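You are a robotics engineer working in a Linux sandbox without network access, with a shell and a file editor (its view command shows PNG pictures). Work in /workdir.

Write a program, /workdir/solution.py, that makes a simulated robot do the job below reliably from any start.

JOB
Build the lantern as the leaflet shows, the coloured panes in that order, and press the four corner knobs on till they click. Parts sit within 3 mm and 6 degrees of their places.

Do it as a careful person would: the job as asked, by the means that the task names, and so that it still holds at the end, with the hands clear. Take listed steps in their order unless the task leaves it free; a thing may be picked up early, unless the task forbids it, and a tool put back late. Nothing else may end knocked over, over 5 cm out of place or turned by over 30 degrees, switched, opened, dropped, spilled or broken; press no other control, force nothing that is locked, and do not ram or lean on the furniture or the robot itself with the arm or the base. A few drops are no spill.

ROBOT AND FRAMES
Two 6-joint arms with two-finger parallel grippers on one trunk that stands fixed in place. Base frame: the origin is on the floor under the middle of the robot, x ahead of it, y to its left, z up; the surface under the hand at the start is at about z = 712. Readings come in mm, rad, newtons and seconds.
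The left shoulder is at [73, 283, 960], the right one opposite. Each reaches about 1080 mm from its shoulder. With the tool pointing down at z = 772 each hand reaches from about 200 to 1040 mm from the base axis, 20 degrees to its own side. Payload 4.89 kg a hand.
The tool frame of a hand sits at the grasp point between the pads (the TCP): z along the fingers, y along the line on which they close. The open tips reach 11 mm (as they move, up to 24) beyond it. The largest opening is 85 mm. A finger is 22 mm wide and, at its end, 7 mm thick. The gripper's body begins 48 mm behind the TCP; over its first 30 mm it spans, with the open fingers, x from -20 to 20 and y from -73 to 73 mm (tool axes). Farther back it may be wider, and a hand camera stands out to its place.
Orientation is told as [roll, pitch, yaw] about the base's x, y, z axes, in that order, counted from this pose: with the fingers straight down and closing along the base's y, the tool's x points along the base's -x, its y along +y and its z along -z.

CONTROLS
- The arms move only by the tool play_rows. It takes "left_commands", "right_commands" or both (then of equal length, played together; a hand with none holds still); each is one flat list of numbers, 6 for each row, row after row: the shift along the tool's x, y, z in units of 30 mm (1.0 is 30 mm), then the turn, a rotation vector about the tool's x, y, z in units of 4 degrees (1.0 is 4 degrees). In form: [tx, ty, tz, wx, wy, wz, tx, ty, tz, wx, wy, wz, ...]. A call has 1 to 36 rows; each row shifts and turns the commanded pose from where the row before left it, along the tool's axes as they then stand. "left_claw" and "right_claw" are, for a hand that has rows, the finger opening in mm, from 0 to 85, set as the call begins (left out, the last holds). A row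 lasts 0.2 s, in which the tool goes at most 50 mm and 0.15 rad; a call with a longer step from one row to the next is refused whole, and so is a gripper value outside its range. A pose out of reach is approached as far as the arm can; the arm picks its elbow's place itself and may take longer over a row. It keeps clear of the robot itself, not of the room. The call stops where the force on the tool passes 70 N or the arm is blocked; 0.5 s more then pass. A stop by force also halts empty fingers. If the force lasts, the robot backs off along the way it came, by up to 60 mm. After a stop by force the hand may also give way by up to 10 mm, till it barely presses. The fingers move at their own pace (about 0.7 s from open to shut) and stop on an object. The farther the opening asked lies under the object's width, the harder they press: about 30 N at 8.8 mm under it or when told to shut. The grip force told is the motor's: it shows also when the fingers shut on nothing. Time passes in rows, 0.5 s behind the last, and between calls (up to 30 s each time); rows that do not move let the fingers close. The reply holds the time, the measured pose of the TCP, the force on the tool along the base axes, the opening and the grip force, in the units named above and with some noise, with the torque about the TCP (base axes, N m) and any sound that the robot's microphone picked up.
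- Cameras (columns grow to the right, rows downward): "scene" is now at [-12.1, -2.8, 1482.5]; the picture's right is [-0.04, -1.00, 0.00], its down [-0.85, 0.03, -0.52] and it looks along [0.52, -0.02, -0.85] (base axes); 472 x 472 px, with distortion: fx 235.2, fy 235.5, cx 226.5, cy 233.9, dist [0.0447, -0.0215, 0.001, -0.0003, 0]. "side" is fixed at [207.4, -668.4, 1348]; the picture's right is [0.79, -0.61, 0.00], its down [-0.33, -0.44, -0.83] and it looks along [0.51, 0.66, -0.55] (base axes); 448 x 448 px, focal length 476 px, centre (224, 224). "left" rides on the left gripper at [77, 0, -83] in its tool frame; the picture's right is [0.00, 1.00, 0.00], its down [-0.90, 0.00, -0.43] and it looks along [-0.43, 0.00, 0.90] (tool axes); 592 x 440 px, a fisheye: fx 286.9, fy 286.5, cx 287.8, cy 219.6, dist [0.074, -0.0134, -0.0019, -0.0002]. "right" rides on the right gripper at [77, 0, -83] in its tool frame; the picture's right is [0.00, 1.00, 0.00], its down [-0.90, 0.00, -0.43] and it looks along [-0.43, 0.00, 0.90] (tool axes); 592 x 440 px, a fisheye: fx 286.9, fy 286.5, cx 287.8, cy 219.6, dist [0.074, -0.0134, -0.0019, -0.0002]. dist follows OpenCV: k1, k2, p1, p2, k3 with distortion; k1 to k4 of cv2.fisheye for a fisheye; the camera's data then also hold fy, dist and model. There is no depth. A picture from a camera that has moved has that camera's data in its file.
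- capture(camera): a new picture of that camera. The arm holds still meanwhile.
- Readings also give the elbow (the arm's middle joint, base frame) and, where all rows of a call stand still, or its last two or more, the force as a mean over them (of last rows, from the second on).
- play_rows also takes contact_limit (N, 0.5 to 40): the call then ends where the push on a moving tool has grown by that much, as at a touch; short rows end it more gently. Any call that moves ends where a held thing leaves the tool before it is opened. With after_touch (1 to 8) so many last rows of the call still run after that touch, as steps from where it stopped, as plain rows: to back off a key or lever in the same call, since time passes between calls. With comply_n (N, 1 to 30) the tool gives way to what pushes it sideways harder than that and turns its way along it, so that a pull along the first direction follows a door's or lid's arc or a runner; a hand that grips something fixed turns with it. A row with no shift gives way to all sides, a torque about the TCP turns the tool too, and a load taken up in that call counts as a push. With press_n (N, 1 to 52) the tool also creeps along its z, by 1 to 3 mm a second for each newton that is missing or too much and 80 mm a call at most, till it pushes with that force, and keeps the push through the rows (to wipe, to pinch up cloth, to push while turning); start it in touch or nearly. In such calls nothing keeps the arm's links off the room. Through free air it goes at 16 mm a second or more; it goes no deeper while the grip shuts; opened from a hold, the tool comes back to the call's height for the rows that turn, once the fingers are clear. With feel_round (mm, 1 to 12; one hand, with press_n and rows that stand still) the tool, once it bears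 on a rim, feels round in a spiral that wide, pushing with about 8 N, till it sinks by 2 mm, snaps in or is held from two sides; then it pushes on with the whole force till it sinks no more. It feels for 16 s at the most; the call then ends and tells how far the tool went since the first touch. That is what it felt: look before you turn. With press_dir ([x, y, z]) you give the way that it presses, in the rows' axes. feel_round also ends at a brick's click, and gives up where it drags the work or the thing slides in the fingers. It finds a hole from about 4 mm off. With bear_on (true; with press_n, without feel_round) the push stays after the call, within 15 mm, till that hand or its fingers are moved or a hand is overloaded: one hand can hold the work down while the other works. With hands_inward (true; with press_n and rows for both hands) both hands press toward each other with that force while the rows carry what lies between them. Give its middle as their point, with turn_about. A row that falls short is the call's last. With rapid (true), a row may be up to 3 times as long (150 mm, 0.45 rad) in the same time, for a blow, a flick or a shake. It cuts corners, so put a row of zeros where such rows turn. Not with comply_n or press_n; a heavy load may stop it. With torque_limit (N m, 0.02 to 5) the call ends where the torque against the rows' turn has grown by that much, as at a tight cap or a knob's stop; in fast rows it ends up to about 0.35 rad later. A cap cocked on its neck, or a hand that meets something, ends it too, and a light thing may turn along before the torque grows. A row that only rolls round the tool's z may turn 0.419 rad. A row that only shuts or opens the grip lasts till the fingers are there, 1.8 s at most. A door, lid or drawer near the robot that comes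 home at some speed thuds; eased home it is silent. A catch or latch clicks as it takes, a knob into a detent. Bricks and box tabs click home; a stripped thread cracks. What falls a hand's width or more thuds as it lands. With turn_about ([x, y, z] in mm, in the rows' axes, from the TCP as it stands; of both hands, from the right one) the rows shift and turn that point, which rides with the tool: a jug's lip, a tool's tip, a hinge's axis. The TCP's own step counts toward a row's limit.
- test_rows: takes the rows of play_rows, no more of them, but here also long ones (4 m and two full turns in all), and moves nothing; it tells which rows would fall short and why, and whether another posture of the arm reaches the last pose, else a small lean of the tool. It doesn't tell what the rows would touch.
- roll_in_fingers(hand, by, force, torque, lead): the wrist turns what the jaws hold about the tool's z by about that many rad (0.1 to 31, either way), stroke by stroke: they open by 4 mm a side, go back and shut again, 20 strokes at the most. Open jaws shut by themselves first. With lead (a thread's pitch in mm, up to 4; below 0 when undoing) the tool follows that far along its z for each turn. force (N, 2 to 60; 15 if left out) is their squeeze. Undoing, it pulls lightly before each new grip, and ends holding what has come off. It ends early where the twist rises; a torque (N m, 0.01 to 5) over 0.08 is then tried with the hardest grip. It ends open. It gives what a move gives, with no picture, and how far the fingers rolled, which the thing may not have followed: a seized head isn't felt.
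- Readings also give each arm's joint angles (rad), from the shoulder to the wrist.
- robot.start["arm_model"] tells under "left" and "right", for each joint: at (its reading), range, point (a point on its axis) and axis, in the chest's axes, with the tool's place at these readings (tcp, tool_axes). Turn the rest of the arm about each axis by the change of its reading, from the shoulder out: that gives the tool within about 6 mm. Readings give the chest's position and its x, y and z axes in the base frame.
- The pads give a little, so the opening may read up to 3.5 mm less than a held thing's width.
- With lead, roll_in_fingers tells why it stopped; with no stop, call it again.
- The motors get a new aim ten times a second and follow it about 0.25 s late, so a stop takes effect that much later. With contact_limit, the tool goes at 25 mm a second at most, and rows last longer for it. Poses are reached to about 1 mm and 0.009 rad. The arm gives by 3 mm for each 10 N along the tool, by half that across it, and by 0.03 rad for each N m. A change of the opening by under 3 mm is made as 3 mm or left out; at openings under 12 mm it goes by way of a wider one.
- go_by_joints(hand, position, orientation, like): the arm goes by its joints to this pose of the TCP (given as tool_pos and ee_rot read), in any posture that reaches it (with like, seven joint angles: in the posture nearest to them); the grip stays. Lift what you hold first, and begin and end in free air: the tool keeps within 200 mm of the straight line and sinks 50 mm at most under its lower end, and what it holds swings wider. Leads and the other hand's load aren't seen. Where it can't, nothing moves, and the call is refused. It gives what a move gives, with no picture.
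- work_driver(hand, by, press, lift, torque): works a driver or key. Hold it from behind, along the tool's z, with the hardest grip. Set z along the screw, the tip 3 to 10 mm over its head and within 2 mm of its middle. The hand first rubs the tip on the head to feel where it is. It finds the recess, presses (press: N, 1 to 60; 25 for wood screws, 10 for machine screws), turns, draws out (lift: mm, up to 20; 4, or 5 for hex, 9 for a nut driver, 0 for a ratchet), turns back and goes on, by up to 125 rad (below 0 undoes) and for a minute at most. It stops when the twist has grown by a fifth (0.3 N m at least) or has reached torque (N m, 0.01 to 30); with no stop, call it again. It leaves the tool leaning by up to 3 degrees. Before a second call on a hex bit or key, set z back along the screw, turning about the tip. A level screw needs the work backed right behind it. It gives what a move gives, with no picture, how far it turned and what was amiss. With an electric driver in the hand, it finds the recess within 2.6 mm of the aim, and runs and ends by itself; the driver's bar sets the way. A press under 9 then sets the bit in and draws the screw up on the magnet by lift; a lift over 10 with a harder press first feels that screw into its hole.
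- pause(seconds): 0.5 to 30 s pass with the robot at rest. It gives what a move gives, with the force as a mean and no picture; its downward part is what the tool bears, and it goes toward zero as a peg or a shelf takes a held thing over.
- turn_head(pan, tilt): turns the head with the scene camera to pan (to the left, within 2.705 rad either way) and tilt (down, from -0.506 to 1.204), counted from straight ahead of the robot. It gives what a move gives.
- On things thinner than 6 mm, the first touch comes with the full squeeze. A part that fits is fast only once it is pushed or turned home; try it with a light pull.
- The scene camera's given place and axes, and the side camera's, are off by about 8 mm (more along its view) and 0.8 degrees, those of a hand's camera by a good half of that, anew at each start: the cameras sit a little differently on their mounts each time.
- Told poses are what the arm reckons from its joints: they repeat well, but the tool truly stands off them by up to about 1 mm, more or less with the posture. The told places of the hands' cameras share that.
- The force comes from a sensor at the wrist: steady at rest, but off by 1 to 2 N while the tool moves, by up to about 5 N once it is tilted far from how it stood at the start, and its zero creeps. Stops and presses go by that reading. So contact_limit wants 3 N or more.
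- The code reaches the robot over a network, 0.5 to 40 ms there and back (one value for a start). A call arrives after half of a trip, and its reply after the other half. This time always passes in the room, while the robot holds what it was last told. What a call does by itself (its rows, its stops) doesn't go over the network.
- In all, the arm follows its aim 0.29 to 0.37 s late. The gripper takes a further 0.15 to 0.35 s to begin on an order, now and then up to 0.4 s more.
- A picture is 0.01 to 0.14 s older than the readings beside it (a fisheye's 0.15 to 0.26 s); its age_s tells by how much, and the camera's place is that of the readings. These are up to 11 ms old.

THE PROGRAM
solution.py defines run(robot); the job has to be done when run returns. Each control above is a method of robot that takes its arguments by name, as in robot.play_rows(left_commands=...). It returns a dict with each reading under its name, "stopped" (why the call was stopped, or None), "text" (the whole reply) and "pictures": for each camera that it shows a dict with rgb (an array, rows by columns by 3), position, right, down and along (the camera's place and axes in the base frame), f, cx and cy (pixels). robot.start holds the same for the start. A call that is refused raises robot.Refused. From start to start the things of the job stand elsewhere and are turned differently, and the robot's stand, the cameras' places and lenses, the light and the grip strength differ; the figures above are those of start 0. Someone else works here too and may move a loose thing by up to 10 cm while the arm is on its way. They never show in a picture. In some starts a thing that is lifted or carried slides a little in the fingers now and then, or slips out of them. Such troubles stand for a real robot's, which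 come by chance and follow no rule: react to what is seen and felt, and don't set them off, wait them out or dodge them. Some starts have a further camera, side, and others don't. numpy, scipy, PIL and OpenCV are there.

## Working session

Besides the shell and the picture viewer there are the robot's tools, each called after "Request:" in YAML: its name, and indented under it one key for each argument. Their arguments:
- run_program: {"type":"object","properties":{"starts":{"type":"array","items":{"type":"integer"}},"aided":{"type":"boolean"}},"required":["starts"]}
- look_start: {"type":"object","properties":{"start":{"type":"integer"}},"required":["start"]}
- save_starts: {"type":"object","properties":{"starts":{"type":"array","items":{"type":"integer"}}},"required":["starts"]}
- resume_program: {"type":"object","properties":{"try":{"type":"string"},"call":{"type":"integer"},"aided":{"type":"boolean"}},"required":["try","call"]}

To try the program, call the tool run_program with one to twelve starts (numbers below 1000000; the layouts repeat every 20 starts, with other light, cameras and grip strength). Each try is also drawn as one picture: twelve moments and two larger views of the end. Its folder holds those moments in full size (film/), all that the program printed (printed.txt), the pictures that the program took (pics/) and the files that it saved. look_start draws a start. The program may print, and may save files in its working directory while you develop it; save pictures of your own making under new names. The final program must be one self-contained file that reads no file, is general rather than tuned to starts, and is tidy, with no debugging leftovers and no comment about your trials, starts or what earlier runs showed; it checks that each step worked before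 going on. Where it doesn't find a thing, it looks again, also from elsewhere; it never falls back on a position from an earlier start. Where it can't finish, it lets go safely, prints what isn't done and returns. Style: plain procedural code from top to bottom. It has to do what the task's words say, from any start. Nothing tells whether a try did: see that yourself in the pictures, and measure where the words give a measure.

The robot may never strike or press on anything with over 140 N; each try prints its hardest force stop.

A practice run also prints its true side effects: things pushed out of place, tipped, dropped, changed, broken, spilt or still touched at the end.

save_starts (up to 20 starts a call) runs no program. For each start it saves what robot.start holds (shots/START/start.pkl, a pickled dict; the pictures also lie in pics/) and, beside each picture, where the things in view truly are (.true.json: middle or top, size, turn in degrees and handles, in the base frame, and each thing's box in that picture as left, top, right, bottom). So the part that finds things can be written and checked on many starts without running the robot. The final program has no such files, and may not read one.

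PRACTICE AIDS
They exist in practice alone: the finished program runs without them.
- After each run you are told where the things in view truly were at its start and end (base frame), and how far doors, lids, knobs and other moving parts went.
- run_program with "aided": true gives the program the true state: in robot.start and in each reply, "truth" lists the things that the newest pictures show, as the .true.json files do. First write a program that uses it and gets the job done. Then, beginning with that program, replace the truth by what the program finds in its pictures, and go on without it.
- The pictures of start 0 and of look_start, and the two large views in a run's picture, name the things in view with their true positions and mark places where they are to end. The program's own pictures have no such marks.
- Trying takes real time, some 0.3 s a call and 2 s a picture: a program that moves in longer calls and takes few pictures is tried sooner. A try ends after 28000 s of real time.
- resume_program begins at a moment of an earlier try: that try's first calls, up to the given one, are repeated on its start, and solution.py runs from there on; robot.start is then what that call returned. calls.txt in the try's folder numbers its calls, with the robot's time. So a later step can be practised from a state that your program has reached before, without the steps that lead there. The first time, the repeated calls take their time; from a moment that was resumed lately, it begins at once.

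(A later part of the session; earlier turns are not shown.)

```bash
cd /workdir; cat src/10_head.py src/40_motion.py src/80_steps.py; ls -la runs/035_start106 runs/042_start106; cat dev/hook.py; cat dev/sum.py
```

```text
"""Builds the lantern kit in the leaflet's order: posts, tea light, panes, top frame, knobs, roof.

Parts are found by colour in the hand cameras' pictures and measured by fitting their edges.
Each one is taken, measured again in the fingers together with its seat, eased in by touch and
checked. Lengths are in mm, angles in degrees, and poses are 4 x 4 matrices in the base frame.
"""
import itertools
from collections import Counter, namedtuple
from functools import lru_cache
from types import SimpleNamespace

import cv2
import numpy as np
from scipy.optimize import least_squares, linear_sum_assignment
from scipy.spatial import ConvexHull, cKDTree
from scipy.spatial.transform import Rotation

HANDS = ("left", "right")
TABLE_Z = 712.0
BOARD_Z = TABLE_Z + 6.0
UP_HIGH = BOARD_Z + 85          # a loose part whose middle is higher than this lies on top of the lantern
TOOL_DOWN = np.diag([-1.0, 1.0, -1.0, 1.0])
ROW_UNITS = np.array([30.0] * 3 + [np.radians(4)] * 3)
WRIST_TO_TOOL, WRIST_OFFSET, WRIST_LINK = 242.0, 134.0, 100.0
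WRIST_ROLL = 155.0              # usable turn of the last joint, either way
MAX_STRETCH = 795.0             # shoulder to wrist with the elbow still well bent
MOUNT_SPREAD = np.r_[4.0, 4.0, 7.0, np.radians([1.0, 1.0, 1.0])]

world = SimpleNamespace()


class Unfinished(Exception):
    """A step that cannot be completed."""


# ---------------------------------------------------------------- poses

def pose(position=(0, 0, 0), yaw=0.0, pitch=0.0, roll=0.0):
    matrix = np.eye(4)
    matrix[:3, :3] = Rotation.from_euler("xyz", [roll, pitch, yaw], degrees=True).as_matrix()
    matrix[:3, 3] = position
    return matrix


def small_move(step):
    """The pose for a shift and a rotation vector in radians."""
    matrix = np.eye(4)
    matrix[:3, :3] = Rotation.from_rotvec(step[3:]).as_matrix()
    matrix[:3, 3] = step[:3]
    return matrix


def step_between(a, b):
    """Shift and rotation vector from pose a to pose b, in the axes of a."""
    change = inverse(a) @ b
    return np.r_[change[:3, 3], Rotation.from_matrix(change[:3, :3]).as_rotvec()]


def inverse(matrix):
    return np.linalg.inv(matrix)


def carry(matrix, points):
    return np.asarray(points, float) @ matrix[:3, :3].T + matrix[:3, 3]


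def carry_each(matrices, points):
    return points @ matrices[:, :3, :3].transpose(0, 2, 1) + matrices[:, None, :3, 3]


def shifted(matrix, x=0.0, y=0.0, z=0.0):
    result = matrix.copy()
    result[:3, 3] += (x, y, z)
    return result


def at_height(matrix, z):
    return shifted(matrix, z=z - matrix[2, 3])


def unit(vectors):
    return vectors / (np.linalg.norm(vectors, axis=-1, keepdims=True) + 1e-12)


def wrap(angle, period=360.0):
    return (angle + period / 2) % period - period / 2


def yaw_of(matrix):
    return np.degrees(np.arctan2(-matrix[0, 1], matrix[1, 1]))


def tilt_of(matrix):
    return np.degrees(np.arccos(np.clip(matrix[2, 2], -1, 1)))


def apart(a, b):
    """Level distance between two poses."""
    return float(np.hypot(*(a[:2, 3] - b[:2, 3])))


def upright(matrix):
    return pose(matrix[:3, 3], yaw_of(matrix))


def turns_of(matrix, turns):
    return [matrix @ pose(yaw=turn) for turn in turns]


# ---------------------------------------------------------------- moving the arms

def tool_of(hand):
    """The measured pose of a hand."""
    roll, pitch, yaw = np.degrees(world.reply[hand + "_ee_rot"])
    return pose(world.reply[hand + "_tool_pos"], yaw, pitch, roll) @ TOOL_DOWN


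def width_of(hand):
    return world.reply[hand + "_width"]


def force_on(hand):
    return np.array(world.reply.get(hand + "_mean force", world.reply[hand + "_ft_force"]), float)


def bearing(hand, point):
    """The direction from a hand's shoulder to a point."""
    x, y = np.asarray(point)[:2] - world.shoulder[hand][:2]
    return np.degrees(np.arctan2(y, x))


def wrist_joints(hand, tool):
    """Where the three joints of the wrist lie for a pose, from the hand to the forearm; None if they cannot turn so."""
    wrist = tool[:3, 3] - WRIST_TO_TOOL * tool[:3, 2]
    x, y, _ = wrist - world.shoulder[hand]
    side = 1 if hand == "left" else -1
    heading = np.arctan2(y, x) + side * np.arcsin(min(1, WRIST_OFFSET / np.hypot(x, y)))
    across = np.array([-np.sin(heading), np.cos(heading), 0])
    link = unit(np.cross(tool[:3, 2], across))
    if -tool[:3, 0] @ link < np.cos(np.radians(WRIST_ROLL)) or abs(across @ tool[:3, 2]) > 0.8:
        return None
    return np.cumsum([wrist, -WRIST_LINK * link, side * WRIST_OFFSET * across], axis=0)


def stretch(hand, tool):
    """The distance that upper arm and forearm must span for a pose."""
    joints = wrist_joints(hand, tool)
    return np.inf if joints is None else float(np.linalg.norm(joints[-1] - world.shoulder[hand]))


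def path(start, goal, step):
    """Poses along a straight line. The hand turns by way of straight ahead, never round the back."""
    swing = yaw_of(goal) - yaw_of(start)
    lean = step_between(start, pose(yaw=-swing) @ goal)[3:]
    way = goal[:3, 3] - start[:3, 3]
    turn = abs(np.radians(swing)) + np.linalg.norm(lean)
    count = max(1, int(np.ceil(max(np.linalg.norm(way) / step, turn / 0.13))))
    poses = []
    for share in np.linspace(0, 1, count + 1):
        poses.append(pose(yaw=share * swing) @ start @ small_move(np.r_[0, 0, 0, share * lean]))
        poses[-1][:3, 3] = start[:3, 3] + share * way
    return poses


def move(hand, goal, step=40.0, claw=None, rest=0, **options):
    """Moves a hand in a straight line; tells whether it got there without being stopped."""
    poses = path(world.aim[hand], goal, step)
    rows = [step_between(a, b) / ROW_UNITS for a, b in zip(poses, poses[1:])] + [np.zeros(6)] * rest
    if claw is not None:
        options[hand + "_claw"] = float(claw)
    for chunk in np.array_split(np.array(rows), -(-len(rows) // 36)):
        world.reply = world.robot.play_rows(**{hand + "_commands": chunk.ravel().tolist()}, **options)
        world.sounds += world.reply.get("heard", "") + " "
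        if world.reply["stopped"]:
            break
    tool = tool_of(hand)
    miss = step_between(goal, tool)
    turned_short = np.linalg.norm(miss[3:]) > np.radians(1.5)
    arrived = not world.reply["stopped"] and np.linalg.norm(miss[:3]) < 4 and not turned_short
    world.aim[hand] = (tool if turned_short else goal).copy()
    astray = np.abs(tool[:3, 3] - goal[:3, 3]) > 1.0
    world.aim[hand][:3, 3] = np.where(astray, tool[:3, 3], goal[:3, 3])
    return arrived


def go(hand, goal, step=40.0, **options):
    """Moves through free air, and makes up for what a fast move falls short."""
    arrived = move(hand, goal, step, **options) or (not world.reply["stopped"] and move(hand, goal, 10, rest=2))
    if not arrived: note('MISS', hand, D(goal, tool_of(hand)), world.reply['stopped'])
    if world.reply["stopped"] and "left the tool" not in world.reply["stopped"]:
        world.bumps += 1
        if world.bumps > 2:
            raise Unfinished("an arm keeps meeting something unseen")
    return arrived


def set_claw(hand, opening, rest=3):
    move(hand, world.aim[hand], claw=opening, rest=rest)
    return width_of(hand)


# ---------------------------------------------------------------- the leaflet's steps

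PANE_SIDES = {"blue pane": 0, "green pane": -90, "yellow pane": 180, "red pane": 90}
FRAME_TOP = POST_HEIGHT + FRAME_HEIGHT


def vacant(seats, name):
    taken = [part.pose for part in built_parts() if part.name == name]
    return [seat for seat in seats if all(apart(the("base").pose @ seat, place) > 20 for place in taken)]


def read_grooves(posts):
    """A close look at some posts from three sides, to see which way their grooves face."""
    posts = [post for post in posts if not post.studied]
    if not posts:
        return
    middle = np.mean([post.pose[:3, 3] for post in posts], axis=0) + (0, 0, 50)
    hand = nearest_hand(middle)
    views = [view for yaw in (60, 0, -60) if (view := look_at(hand, middle, yaw, 880, 12, yaw, 24))]
    for i, view in enumerate(views): keep(f'groove{i}', view)
    for post in 2 * posts if views else ():
        post.studied = measure_loose(views, post, 5) and turn_to_grooves(views, post)


def next_post(posts):
    """Pairs posts and corners so that all can be reached with the grooves facing inwards; far corners go first."""
    read_grooves(posts)
    for post in posts:
        read_grooves([post])
    seats = vacant([pose((x, y, 0), 90 * quarter) for quarter, (x, y) in enumerate(CORNERS)], "post")
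    plans = [[plan(post, [the("base").pose @ seat]) for seat in seats] for post in posts]
    costs = np.array([[option.cost if option else 1e3 for option in row] for row in plans])
    pairs = zip(*linear_sum_assignment(costs))
    _, _, post, seat = min((costs[i, j] == 1e3, 0.1 * posts[i].pose[0, 3] - seats[j][0, 3], i, j) for i, j in pairs)
    return posts[post], [seats[seat]]


def next_knob(knobs):
    """The knob farthest from the robot, while there are still most corners to choose from."""
    corners = vacant([pose((x, y, FRAME_TOP)) for x, y in CORNERS], "knob")
    seats = [seat for corner in corners for seat in turns_of(corner, ALL_ROUND)]
    return max(knobs, key=lambda knob: knob.pose[0, 3]), seats


def only(seat, turns):
    return lambda parts: (parts[0], turns_of(seat, turns))


STEPS = {
    "post": next_post,
    "light": only(pose((0, 0, -4)), ALL_ROUND),
    **{name: only(pose(yaw=side) @ pose((0, CORNER, 0)), HALVES) for name, side in PANE_SIDES.items()},
    "frame": only(pose((0, 0, POST_HEIGHT)), QUARTERS),
    "knob": next_knob,
    "roof": only(pose((0, 0, FRAME_TOP)), QUARTERS),
}


def left_over():
    return Counter(KIT) - Counter(part.name for part in built_parts())


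def build():
    """Always does the first step that is not done, and keeps an eye on the posts until the frame ties them."""
    for _ in range(2 * sum(KIT.values())):
        if name := next((name for name in STEPS if name in left_over()), None):
            install(name, STEPS[name])
            mark(name.split()[0])
            if "frame" in left_over() and "post" not in left_over():
                check_posts()


def look_over():
    """A last look at the lantern from both sides. A part that fails to show where it should counts as not built in."""
    middle, parts = carry(the("base").pose, (0, 0, 80)), built_parts()
    scores = [[] for _ in parts]
    for hand, yaw in zip(HANDS, (-50, 50)):
        if view := look_at(hand, middle, yaw, 930, 15, yaw, 24):
            measure_fixture(view, the("base"))
            for part, seen in zip(parts, scores):
                if len(outline(view, part, world.parts)[0]) > 60:
                    seen.append(match([view], part, world.parts))
    note('final', [(part.name[:4], np.round(seen, 2).tolist()) for part, seen in zip(parts, scores)])
    for part, seen in zip(parts, scores):
        part.built = max(seen, default=1.0) > 0.2


def clear_hands():
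    """Sets down what is still held and takes both hands out to the sides."""
    world.bumps = 0
    for part in filter(None, map(held_by, HANDS)):
        put_aside(part, part.grasp)
    for hand in HANDS if parts_named("base") else ():
        park(hand)


def run(robot):
    begin(robot)
    try:
        survey()
        mark('survey')
        build()
        look_over()
    except (Unfinished, robot.Refused) as reason:
        print("Stopped:", reason)
        note('UNFINISHED', reason)
    try:
        clear_hands()
    except (Unfinished, robot.Refused) as reason:
        print("The hands are not clear:", reason)
    if left_over():
        print("Not built in:", ", ".join(f"{count} x {name}" for name, count in left_over().items()))
    else:
        print("The lantern is built.")
runs/035_start106:
total 124604
drwxr-xr-x   2 agent agent   12288 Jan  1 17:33 .
drwxr-xr-x 113 agent agent    4096 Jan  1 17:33 ..
-rw-r--r--   1 agent agent   19566 Jan  1  1970 calls.txt
-rw-r--r--   1 agent agent 1303839 Jan  1  1970 film.png
-rw-r--r--   1 agent agent  793493 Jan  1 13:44 k036_groove0.pkl
-rw-r--r--   1 agent agent  793493 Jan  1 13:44 k036_groove1.pkl
-rw-r--r--   1 agent agent  793493 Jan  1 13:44 k036_groove2.pkl
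-rw-r--r--   1 agent agent  793543 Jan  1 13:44 k038_post_h.pkl
-rw-r--r--   1 agent agent  793545 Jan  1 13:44 k041_post_g.pkl
-rw-r--r--   1 agent agent  794467 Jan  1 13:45 k049_post_a.pkl
-rw-r--r--   1 agent agent  794468 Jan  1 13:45 k051_post_a.pkl
-rw-r--r--   1 agent agent  794481 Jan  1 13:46 k066_post_c.pkl
-rw-r--r--   1 agent agent  794458 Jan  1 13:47 k069_post_h.pkl
-rw-r--r--   1 agent agent  794460 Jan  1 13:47 k072_post_g.pkl
-rw-r--r--   1 agent agent  795284 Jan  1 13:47 k080_post_a.pkl
-rw-r--r--   1 agent agent  795285 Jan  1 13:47 k082_post_a.pkl
-rw-r--r--   1 agent agent  795291 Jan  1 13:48 k090_post_c.pkl
-rw-r--r--   1 agent agent  795281 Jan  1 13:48 k094_post_h.pkl
-rw-r--r--   1 agent agent  795283 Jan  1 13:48 k097_post_g.pkl
-rw-r--r--   1 agent agent  796108 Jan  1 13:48 k106_post_a.pkl
-rw-r--r--   1 agent agent  796109 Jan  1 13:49 k108_post_a.pkl
-rw-r--r--   1 agent agent  796116 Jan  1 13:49 k117_post_c.pkl
-rw-r--r--   1 agent agent  796093 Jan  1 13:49 k120_post_h.pkl
-rw-r--r--   1 agent agent  796095 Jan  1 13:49 k123_post_g.pkl
-rw-r--r--   1 agent agent  796919 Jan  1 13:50 k131_post_a.pkl
-rw-r--r--   1 agent agent  796920 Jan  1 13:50 k133_post_a.pkl
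-rw-r--r--   1 agent agent  796926 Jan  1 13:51 k141_post_c.pkl
-rw-r--r--   1 agent agent  796916 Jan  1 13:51 k145_light_h.pkl
-rw-r--r--   1 agent agent  796918 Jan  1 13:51 k148_light_g.pkl
-rw-r--r--   1 agent agent  797773 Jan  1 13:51 k157_light_a.pkl
-rw-r--r--   1 agent agent  797774 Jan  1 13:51 k159_light_a.pkl
-rw-r--r--   1 agent agent  797780 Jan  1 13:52 k167_light_c.pkl
-rw-r--r--   1 agent agent  797761 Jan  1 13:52 k170_blue_pane_h.pkl
-rw-r--r--   1 agent agent  797763 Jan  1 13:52 k173_blue_pane_g.pkl
-rw-r--r--   1 agent agent  798478 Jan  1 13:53 k181_blue_pane_a.pkl
-rw-r--r--   1 agent agent  798479 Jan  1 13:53 k183_blue_pane_a.pkl
-rw-r--r--   1 agent agent  798357 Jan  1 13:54 k191_blue_pane_c.pkl
-rw-r--r--   1 agent agent  798341 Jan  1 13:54 k195_green_pane_h.pkl
-rw-r--r--   1 agent agent  798343 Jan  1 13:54 k198_green_pane_g.pkl
-rw-r--r--   1 agent agent  799232 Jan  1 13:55 k206_green_pane_a.pkl
-rw-r--r--   1 agent agent  799233 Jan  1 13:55 k208_green_pane_a.pkl
-rw-r--r--   1 agent agent  799112 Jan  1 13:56 k217_green_pane_c.pkl
-rw-r--r--   1 agent agent  799093 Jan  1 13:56 k223_yellow_pane_h.pkl
-rw-r--r--   1 agent agent  799095 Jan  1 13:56 k226_yellow_pane_g.pkl
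-rw-r--r--   1 agent agent  799986 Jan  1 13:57 k233_yellow_pane_a.pkl
-rw-r--r--   1 agent agent  799987 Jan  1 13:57 k235_yellow_pane_a.pkl
-rw-r--r--   1 agent agent  799869 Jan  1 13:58 k247_yellow_pane_c.pkl
-rw-r--r--   1 agent agent  799850 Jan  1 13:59 k251_red_pane_h.pkl
-rw-r--r--   1 agent agent  799852 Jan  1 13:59 k254_red_pane_g.pkl
-rw-r--r--   1 agent agent  800741 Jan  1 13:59 k262_red_pane_a.pkl
-rw-r--r--   1 agent agent  800742 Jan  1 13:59 k264_red_pane_a.pkl
-rw-r--r--   1 agent agent  800620 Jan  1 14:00 k272_red_pane_c.pkl
-rw-r--r--   1 agent agent  800604 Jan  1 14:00 k277_frame_h.pkl
-rw-r--r--   1 agent agent  800606 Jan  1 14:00 k280_frame_g.pkl
-rw-r--r--   1 agent agent  801393 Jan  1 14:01 k287_frame_a.pkl
-rw-r--r--   1 agent agent  801394 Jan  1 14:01 k289_frame_a.pkl
-rw-r--r--   1 agent agent  801401 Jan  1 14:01 k298_frame_c.pkl
-rw-r--r--   1 agent agent  801382 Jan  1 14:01 k301_knob_h.pkl
-rw-r--r--   1 agent agent  801384 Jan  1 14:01 k304_knob_g.pkl
-rw-r--r--   1 agent agent  802196 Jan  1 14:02 k312_knob_a.pkl
-rw-r--r--   1 agent agent  802197 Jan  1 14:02 k314_knob_a.pkl
-rw-r--r--   1 agent agent  802203 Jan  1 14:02 k322_knob_c.pkl
-rw-r--r--   1 agent agent  802161 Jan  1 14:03 k333_knob_h.pkl
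-rw-r--r--   1 agent agent  802163 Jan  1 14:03 k336_knob_g.pkl
-rw-r--r--   1 agent agent  802933 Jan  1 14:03 k344_knob_a.pkl
-rw-r--r--   1 agent agent  802934 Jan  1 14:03 k346_knob_a.pkl
-rw-r--r--   1 agent agent  802940 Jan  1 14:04 k354_knob_c.pkl
-rw-r--r--   1 agent agent  802921 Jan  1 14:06 k379_knob_h.pkl
-rw-r--r--   1 agent agent  802923 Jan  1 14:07 k382_knob_g.pkl
-rw-r--r--   1 agent agent  802930 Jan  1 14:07 k389_knob_a.pkl
-rw-r--r--   1 agent agent  802931 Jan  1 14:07 k391_knob_a.pkl
-rw-r--r--   1 agent agent  802936 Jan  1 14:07 k398_knob_c.pkl
-rw-r--r--   1 agent agent  802922 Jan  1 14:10 k425_knob_h.pkl
-rw-r--r--   1 agent agent  802924 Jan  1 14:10 k428_knob_g.pkl
-rw-r--r--   1 agent agent  802930 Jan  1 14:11 k434_knob_a.pkl
-rw-r--r--   1 agent agent  802931 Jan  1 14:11 k436_knob_a.pkl
-rw-r--r--   1 agent agent  802936 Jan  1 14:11 k443_knob_c.pkl
-rw-r--r--   1 agent agent  802922 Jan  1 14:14 k471_knob_h.pkl
-rw-r--r--   1 agent agent  802924 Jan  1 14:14 k474_knob_g.pkl
-rw-r--r--   1 agent agent  802930 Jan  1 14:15 k480_knob_a.pkl
-rw-r--r--   1 agent agent  802931 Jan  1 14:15 k482_knob_a.pkl
-rw-r--r--   1 agent agent  802937 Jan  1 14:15 k490_knob_c.pkl
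-rw-r--r--   1 agent agent  802922 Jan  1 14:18 k517_knob_h.pkl
-rw-r--r--   1 agent agent  802924 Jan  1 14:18 k520_knob_g.pkl
-rw-r--r--   1 agent agent  801973 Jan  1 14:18 k535_knob_i0.pkl
-rw-r--r--   1 agent agent  801973 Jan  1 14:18 k535_knob_i1.pkl
-rw-r--r--   1 agent agent  801973 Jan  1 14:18 k535_knob_i2.pkl
-rw-r--r--   1 agent agent  802158 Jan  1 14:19 k537_knob_h.pkl
-rw-r--r--   1 agent agent  802160 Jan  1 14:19 k540_knob_g.pkl
-rw-r--r--   1 agent agent  802928 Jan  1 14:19 k546_knob_a.pkl
-rw-r--r--   1 agent agent  802929 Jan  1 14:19 k548_knob_a.pkl
-rw-r--r--   1 agent agent  802935 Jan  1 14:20 k556_knob_c.pkl
-rw-r--r--   1 agent agent  802952 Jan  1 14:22 k582_knob_h.pkl
-rw-r--r--   1 agent agent  802954 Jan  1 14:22 k585_knob_g.pkl
-rw-r--r--   1 agent agent  802958 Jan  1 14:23 k592_knob_a.pkl
-rw-r--r--   1 agent agent  802959 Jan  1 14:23 k594_knob_a.pkl
-rw-r--r--   1 agent agent  802964 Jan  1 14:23 k601_knob_c.pkl
-rw-r--r--   1 agent agent  802949 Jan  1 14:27 k629_knob_h.pkl
-rw-r--r--   1 agent agent  802951 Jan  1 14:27 k632_knob_g.pkl
-rw-r--r--   1 agent agent  801967 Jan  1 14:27 k641_knob_i0.pkl
-rw-r--r--   1 agent agent  801967 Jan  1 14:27 k641_knob_i1.pkl
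-rw-r--r--   1 agent agent  801967 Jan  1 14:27 k641_knob_i2.pkl
-rw-r--r--   1 agent agent  802158 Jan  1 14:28 k643_knob_h.pkl
-rw-r--r--   1 agent agent  802160 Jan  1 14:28 k646_knob_g.pkl
-rw-r--r--   1 agent agent  802928 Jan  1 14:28 k652_knob_a.pkl
-rw-r--r--   1 agent agent  802929 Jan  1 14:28 k654_knob_a.pkl
-rw-r--r--   1 agent agent  802935 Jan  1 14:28 k662_knob_c.pkl
-rw-r--r--   1 agent agent  802921 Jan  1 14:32 k687_knob_h.pkl
-rw-r--r--   1 agent agent  802923 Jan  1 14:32 k690_knob_g.pkl
-rw-r--r--   1 agent agent  802930 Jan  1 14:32 k697_knob_a.pkl
-rw-r--r--   1 agent agent  802931 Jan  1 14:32 k699_knob_a.pkl
-rw-r--r--   1 agent agent  802937 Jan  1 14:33 k707_knob_c.pkl
-rw-r--r--   1 agent agent  802938 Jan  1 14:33 k709_knob_c.pkl
-rw-r--r--   1 agent agent  802939 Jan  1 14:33 k711_knob_c.pkl
-rw-r--r--   1 agent agent  801979 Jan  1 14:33 k717_knob_i0.pkl
-rw-r--r--   1 agent agent  801979 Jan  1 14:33 k717_knob_i1.pkl
-rw-r--r--   1 agent agent  801979 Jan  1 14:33 k717_knob_i2.pkl
-rw-r--r--   1 agent agent  802187 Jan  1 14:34 k721_knob_h.pkl
-rw-r--r--   1 agent agent  802189 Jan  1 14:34 k724_knob_g.pkl
-rw-r--r--   1 agent agent  802958 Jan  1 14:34 k731_knob_a.pkl
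-rw-r--r--   1 agent agent  802959 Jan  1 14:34 k733_knob_a.pkl
-rw-r--r--   1 agent agent  802965 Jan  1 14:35 k741_knob_c.pkl
-rw-r--r--   1 agent agent  802924 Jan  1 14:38 k770_knob_h.pkl
-rw-r--r--   1 agent agent  801964 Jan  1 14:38 k776_knob_i0.pkl
-rw-r--r--   1 agent agent  801964 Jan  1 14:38 k776_knob_i1.pkl
-rw-r--r--   1 agent agent  801964 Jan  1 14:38 k776_knob_i2.pkl
-rw-r--r--   1 agent agent  801968 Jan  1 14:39 k783_knob_i0.pkl
-rw-r--r--   1 agent agent  801968 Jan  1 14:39 k783_knob_i1.pkl
-rw-r--r--   1 agent agent  801968 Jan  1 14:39 k783_knob_i2.pkl
-rw-r--r--   1 agent agent  802171 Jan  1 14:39 k786_knob_h.pkl
-rw-r--r--   1 agent agent  801978 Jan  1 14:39 k797_knob_i0.pkl
-rw-r--r--   1 agent agent  801978 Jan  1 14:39 k797_knob_i1.pkl
-rw-r--r--   1 agent agent  801978 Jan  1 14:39 k797_knob_i2.pkl
-rw-r--r--   1 agent agent  802182 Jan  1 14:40 k801_knob_h.pkl
-rw-r--r--   1 agent agent  801990 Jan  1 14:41 k812_knob_i0.pkl
-rw-r--r--   1 agent agent  801990 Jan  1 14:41 k812_knob_i1.pkl
-rw-r--r--   1 agent agent  801990 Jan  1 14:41 k812_knob_i2.pkl
-rw-r--r--   1 agent agent  802194 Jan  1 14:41 k816_knob_h.pkl
-rw-r--r--   1 agent agent  802001 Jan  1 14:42 k827_knob_i0.pkl
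-rw-r--r--   1 agent agent  802001 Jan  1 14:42 k827_knob_i1.pkl
-rw-r--r--   1 agent agent  802001 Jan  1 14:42 k827_knob_i2.pkl
-rw-r--r--   1 agent agent  802204 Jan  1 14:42 k830_knob_h.pkl
-rw-r--r--   1 agent agent  802010 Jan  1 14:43 k841_knob_i0.pkl
-rw-r--r--   1 agent agent  802010 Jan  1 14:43 k841_knob_i1.pkl
-rw-r--r--   1 agent agent  802010 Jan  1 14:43 k841_knob_i2.pkl
-rw-r--r--   1 agent agent  802214 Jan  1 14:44 k845_knob_h.pkl
-rw-r--r--   1 agent agent  802022 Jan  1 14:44 k856_knob_i0.pkl
-rw-r--r--   1 agent agent  802022 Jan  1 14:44 k856_knob_i1.pkl
-rw-r--r--   1 agent agent  802022 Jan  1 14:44 k856_knob_i2.pkl
-rw-r--r--   1 agent agent  802226 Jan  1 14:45 k860_knob_h.pkl
-rw-r--r--   1 agent agent  802030 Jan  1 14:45 k869_knob_i0.pkl
-rw-r--r--   1 agent agent  802030 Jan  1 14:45 k869_knob_i1.pkl
-rw-r--r--   1 agent agent  802030 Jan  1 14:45 k869_knob_i2.pkl
-rw-r--r--   1 agent agent  802233 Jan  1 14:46 k872_knob_h.pkl
-rw-r--r--   1 agent agent  802040 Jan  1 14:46 k883_knob_i0.pkl
-rw-r--r--   1 agent agent  802040 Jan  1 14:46 k883_knob_i1.pkl
-rw-r--r--   1 agent agent  802040 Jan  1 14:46 k883_knob_i2.pkl
-rw-r--r--   1 agent agent  802244 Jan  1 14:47 k887_knob_h.pkl
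-rw-r--r--   1 agent agent  802050 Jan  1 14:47 k896_knob_i0.pkl
-rw-r--r--   1 agent agent  802050 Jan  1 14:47 k896_knob_i1.pkl
-rw-r--r--   1 agent agent  802050 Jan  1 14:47 k896_knob_i2.pkl
-rw-r--r--   1 agent agent   34515 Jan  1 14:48 log.txt
-rw-r--r--   1 agent agent      77 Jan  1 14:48 printed.txt
-rw-r--r--   1 agent agent  103125 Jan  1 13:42 solution.py
-rw-r--r--   1 agent agent   15335 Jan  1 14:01 state_frame.pkl
-rw-r--r--   1 agent agent   11447 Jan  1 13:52 state_light.pkl
-rw-r--r--   1 agent agent   14566 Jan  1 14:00 state_panes.pkl
-rw-r--r--   1 agent agent   10656 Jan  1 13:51 state_posts.pkl
-rw-r--r--   1 agent agent    7410 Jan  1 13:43 state_survey.pkl

runs/042_start106:
total 900
drwxr-xr-x   2 agent agent   4096 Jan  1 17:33 .
drwxr-xr-x 113 agent agent   4096 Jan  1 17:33 ..
-rw-r--r--   1 agent agent   2275 Jan  1  1970 calls.txt
-rw-r--r--   1 agent agent 900512 Jan  1  1970 film.png
-rw-r--r--   1 agent agent    417 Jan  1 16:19 printed.txt
-rw-r--r--   1 agent agent    606 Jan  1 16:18 solution.py

# ---- dev hooks
import pickle, os, time, traceback
np.set_printoptions(precision=2,suppress=True,linewidth=200)
LOG=open('log.txt','w')
CALLS=[0]
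def note(*a):
    print(f"[{CALLS[0]}]",*[round(float(x),2) if isinstance(x,(float,np.floating)) else [round(float(y),2) for y in x] if isinstance(x,list) and x and isinstance(x[0],(float,np.floating)) else x for x in a],file=LOG,flush=True)
def P(T):
    r,p,y=Rotation.from_matrix(T[:3,:3]).as_euler('xyz',degrees=True); return np.round(np.r_[T[:3,3],r,p,y],1)
def D(a,b):
    s=step_between(a,b); return np.round(np.r_[s[:3],np.degrees(s[3:])],2)
def state():
    st={k:v for k,v in vars(world).items() if k not in('robot','reply')}
    for p in world.parts:
        if p.grasp is not None: p.grasp.views=None; p.grasp.grip=SimpleNamespace(**p.grasp.grip._asdict()) if hasattr(p.grasp.grip,'_asdict') else p.grasp.grip
    return st
def keep(name,view):
    v=SimpleNamespace(**{**vars(view),'image':None,'flow':None,'hues':None,'tints':{}})
    pickle.dump((v,state()),open(f"k{CALLS[0]:03d}_{name.replace(' ','_')}.pkl",'wb'))
def mark(name):
    note('MARK',name,'t',world.reply['t'],'cpu',round(time.process_time()))
    pickle.dump(state(),open(f'state_{name}.pkl','wb'))
class Spy:
    def __init__(s,r): s.r=r; s.start=r.start; s.Refused=r.Refused
    def __getattr__(s,n):
        f=getattr(s.r,n)
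        def g(**k):
            CALLS[0]+=1
            o=f(**k)
            extra={a:b for a,b in o.items() if a not in s.start and not any(w in a for w in('joints allow','mean force','mean torque','stopped','text','stops so far'))}
            if n!='capture' and (extra or (o['stopped'] and 'contact_limit' not in k)): note('  !!',str(o['stopped'])[:150],str(extra)[:200])
            return o
        return g
_run=run
def run(robot):
    robot=Spy(robot)
    if 'RESUME' in globals():
        world.robot,world.reply=robot,robot.start
        vars(world).update(pickle.loads(RESUME)); CALLS[0]=RESUME_CALL
        resumed()
    else: _run(robot)
import sys,re,glob
for d in sorted(glob.glob(f'/workdir/runs/{sys.argv[1]}_start*'),key=lambda d:int(d.split('start')[1])):
    L=open(d+'/log.txt').read().split('\n'); out=[];n=0;sl=0;hs=[];again=0
    for l in L:
        m=re.match(r'\[(\d+)\] +(\S+) ?(.*)',l)
        if not m: continue
        c,k,r=m.groups()
        if k=='take': n=0;hs=[];sl=0;se=0;hand=r.split(' left')[0]!=r
        if k=='probe': n+=1
        if k=='seated': se+=1
        if k=='held':
            hs.append(float(re.search(r' (-?\d\.\d+) ',' '+r).group(1))); sl=[float(x) for x in r.split('[')[-1].strip(' ]').split()]
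        if k=='check':
            name=r.split(' 0')[0].split(' -0')[0]; sc=re.search(r'-?\d\.\d+',r).group(0)
            big=f" slid{np_}" if (np_:=[round(x) for x in sl] if sl and (max(map(abs,sl[:3]))>2 or max(map(abs,sl[3:]))>3) else '') else ''
            out.append(f"{name[:2]}{'L' if hand else 'R'}{n}{'s%d'%se if se>1 else ''}{'(h%.2f)'%min(hs) if hs and min(hs)<.4 else ''}{'(c'+sc+')' if float(sc)<.47 else ''}{big.replace(', ',',')}")
        if k=='press': f=r.split()[0]
        if k=='!!' and 'snap' in r: out.append('*')
        elif k=='!!' and 'left the tool' in r: out.append(f'SLIP@{c}')
        elif k=='!!' and 'thud' in r and 'None' in r: pass
        elif k=='!!': out.append(f'!!{c}:'+re.sub(r"None|[{}']|hand out of reach, approached as far as the arm can",'',r)[:50])
        if k in('AGAIN','relay','room','NOWAY'): out.append(f'{k.lower()}@{c}')
        if k=='DROPPED': out.append(f'DROP {r[:2]}@{c}')
        if k=='TRUE': out.append('t'+r.split(' EST')[0].split()[-1])
        if k in('UNFINISHED','WRONG'): out.append(f'{k}@{c} {r}')
        if k=='MARK' and 'roof' in r: out.append('DONE '+c+' '+r[5:])
    print(d.split('start')[1]+':',' '.join(out))
```

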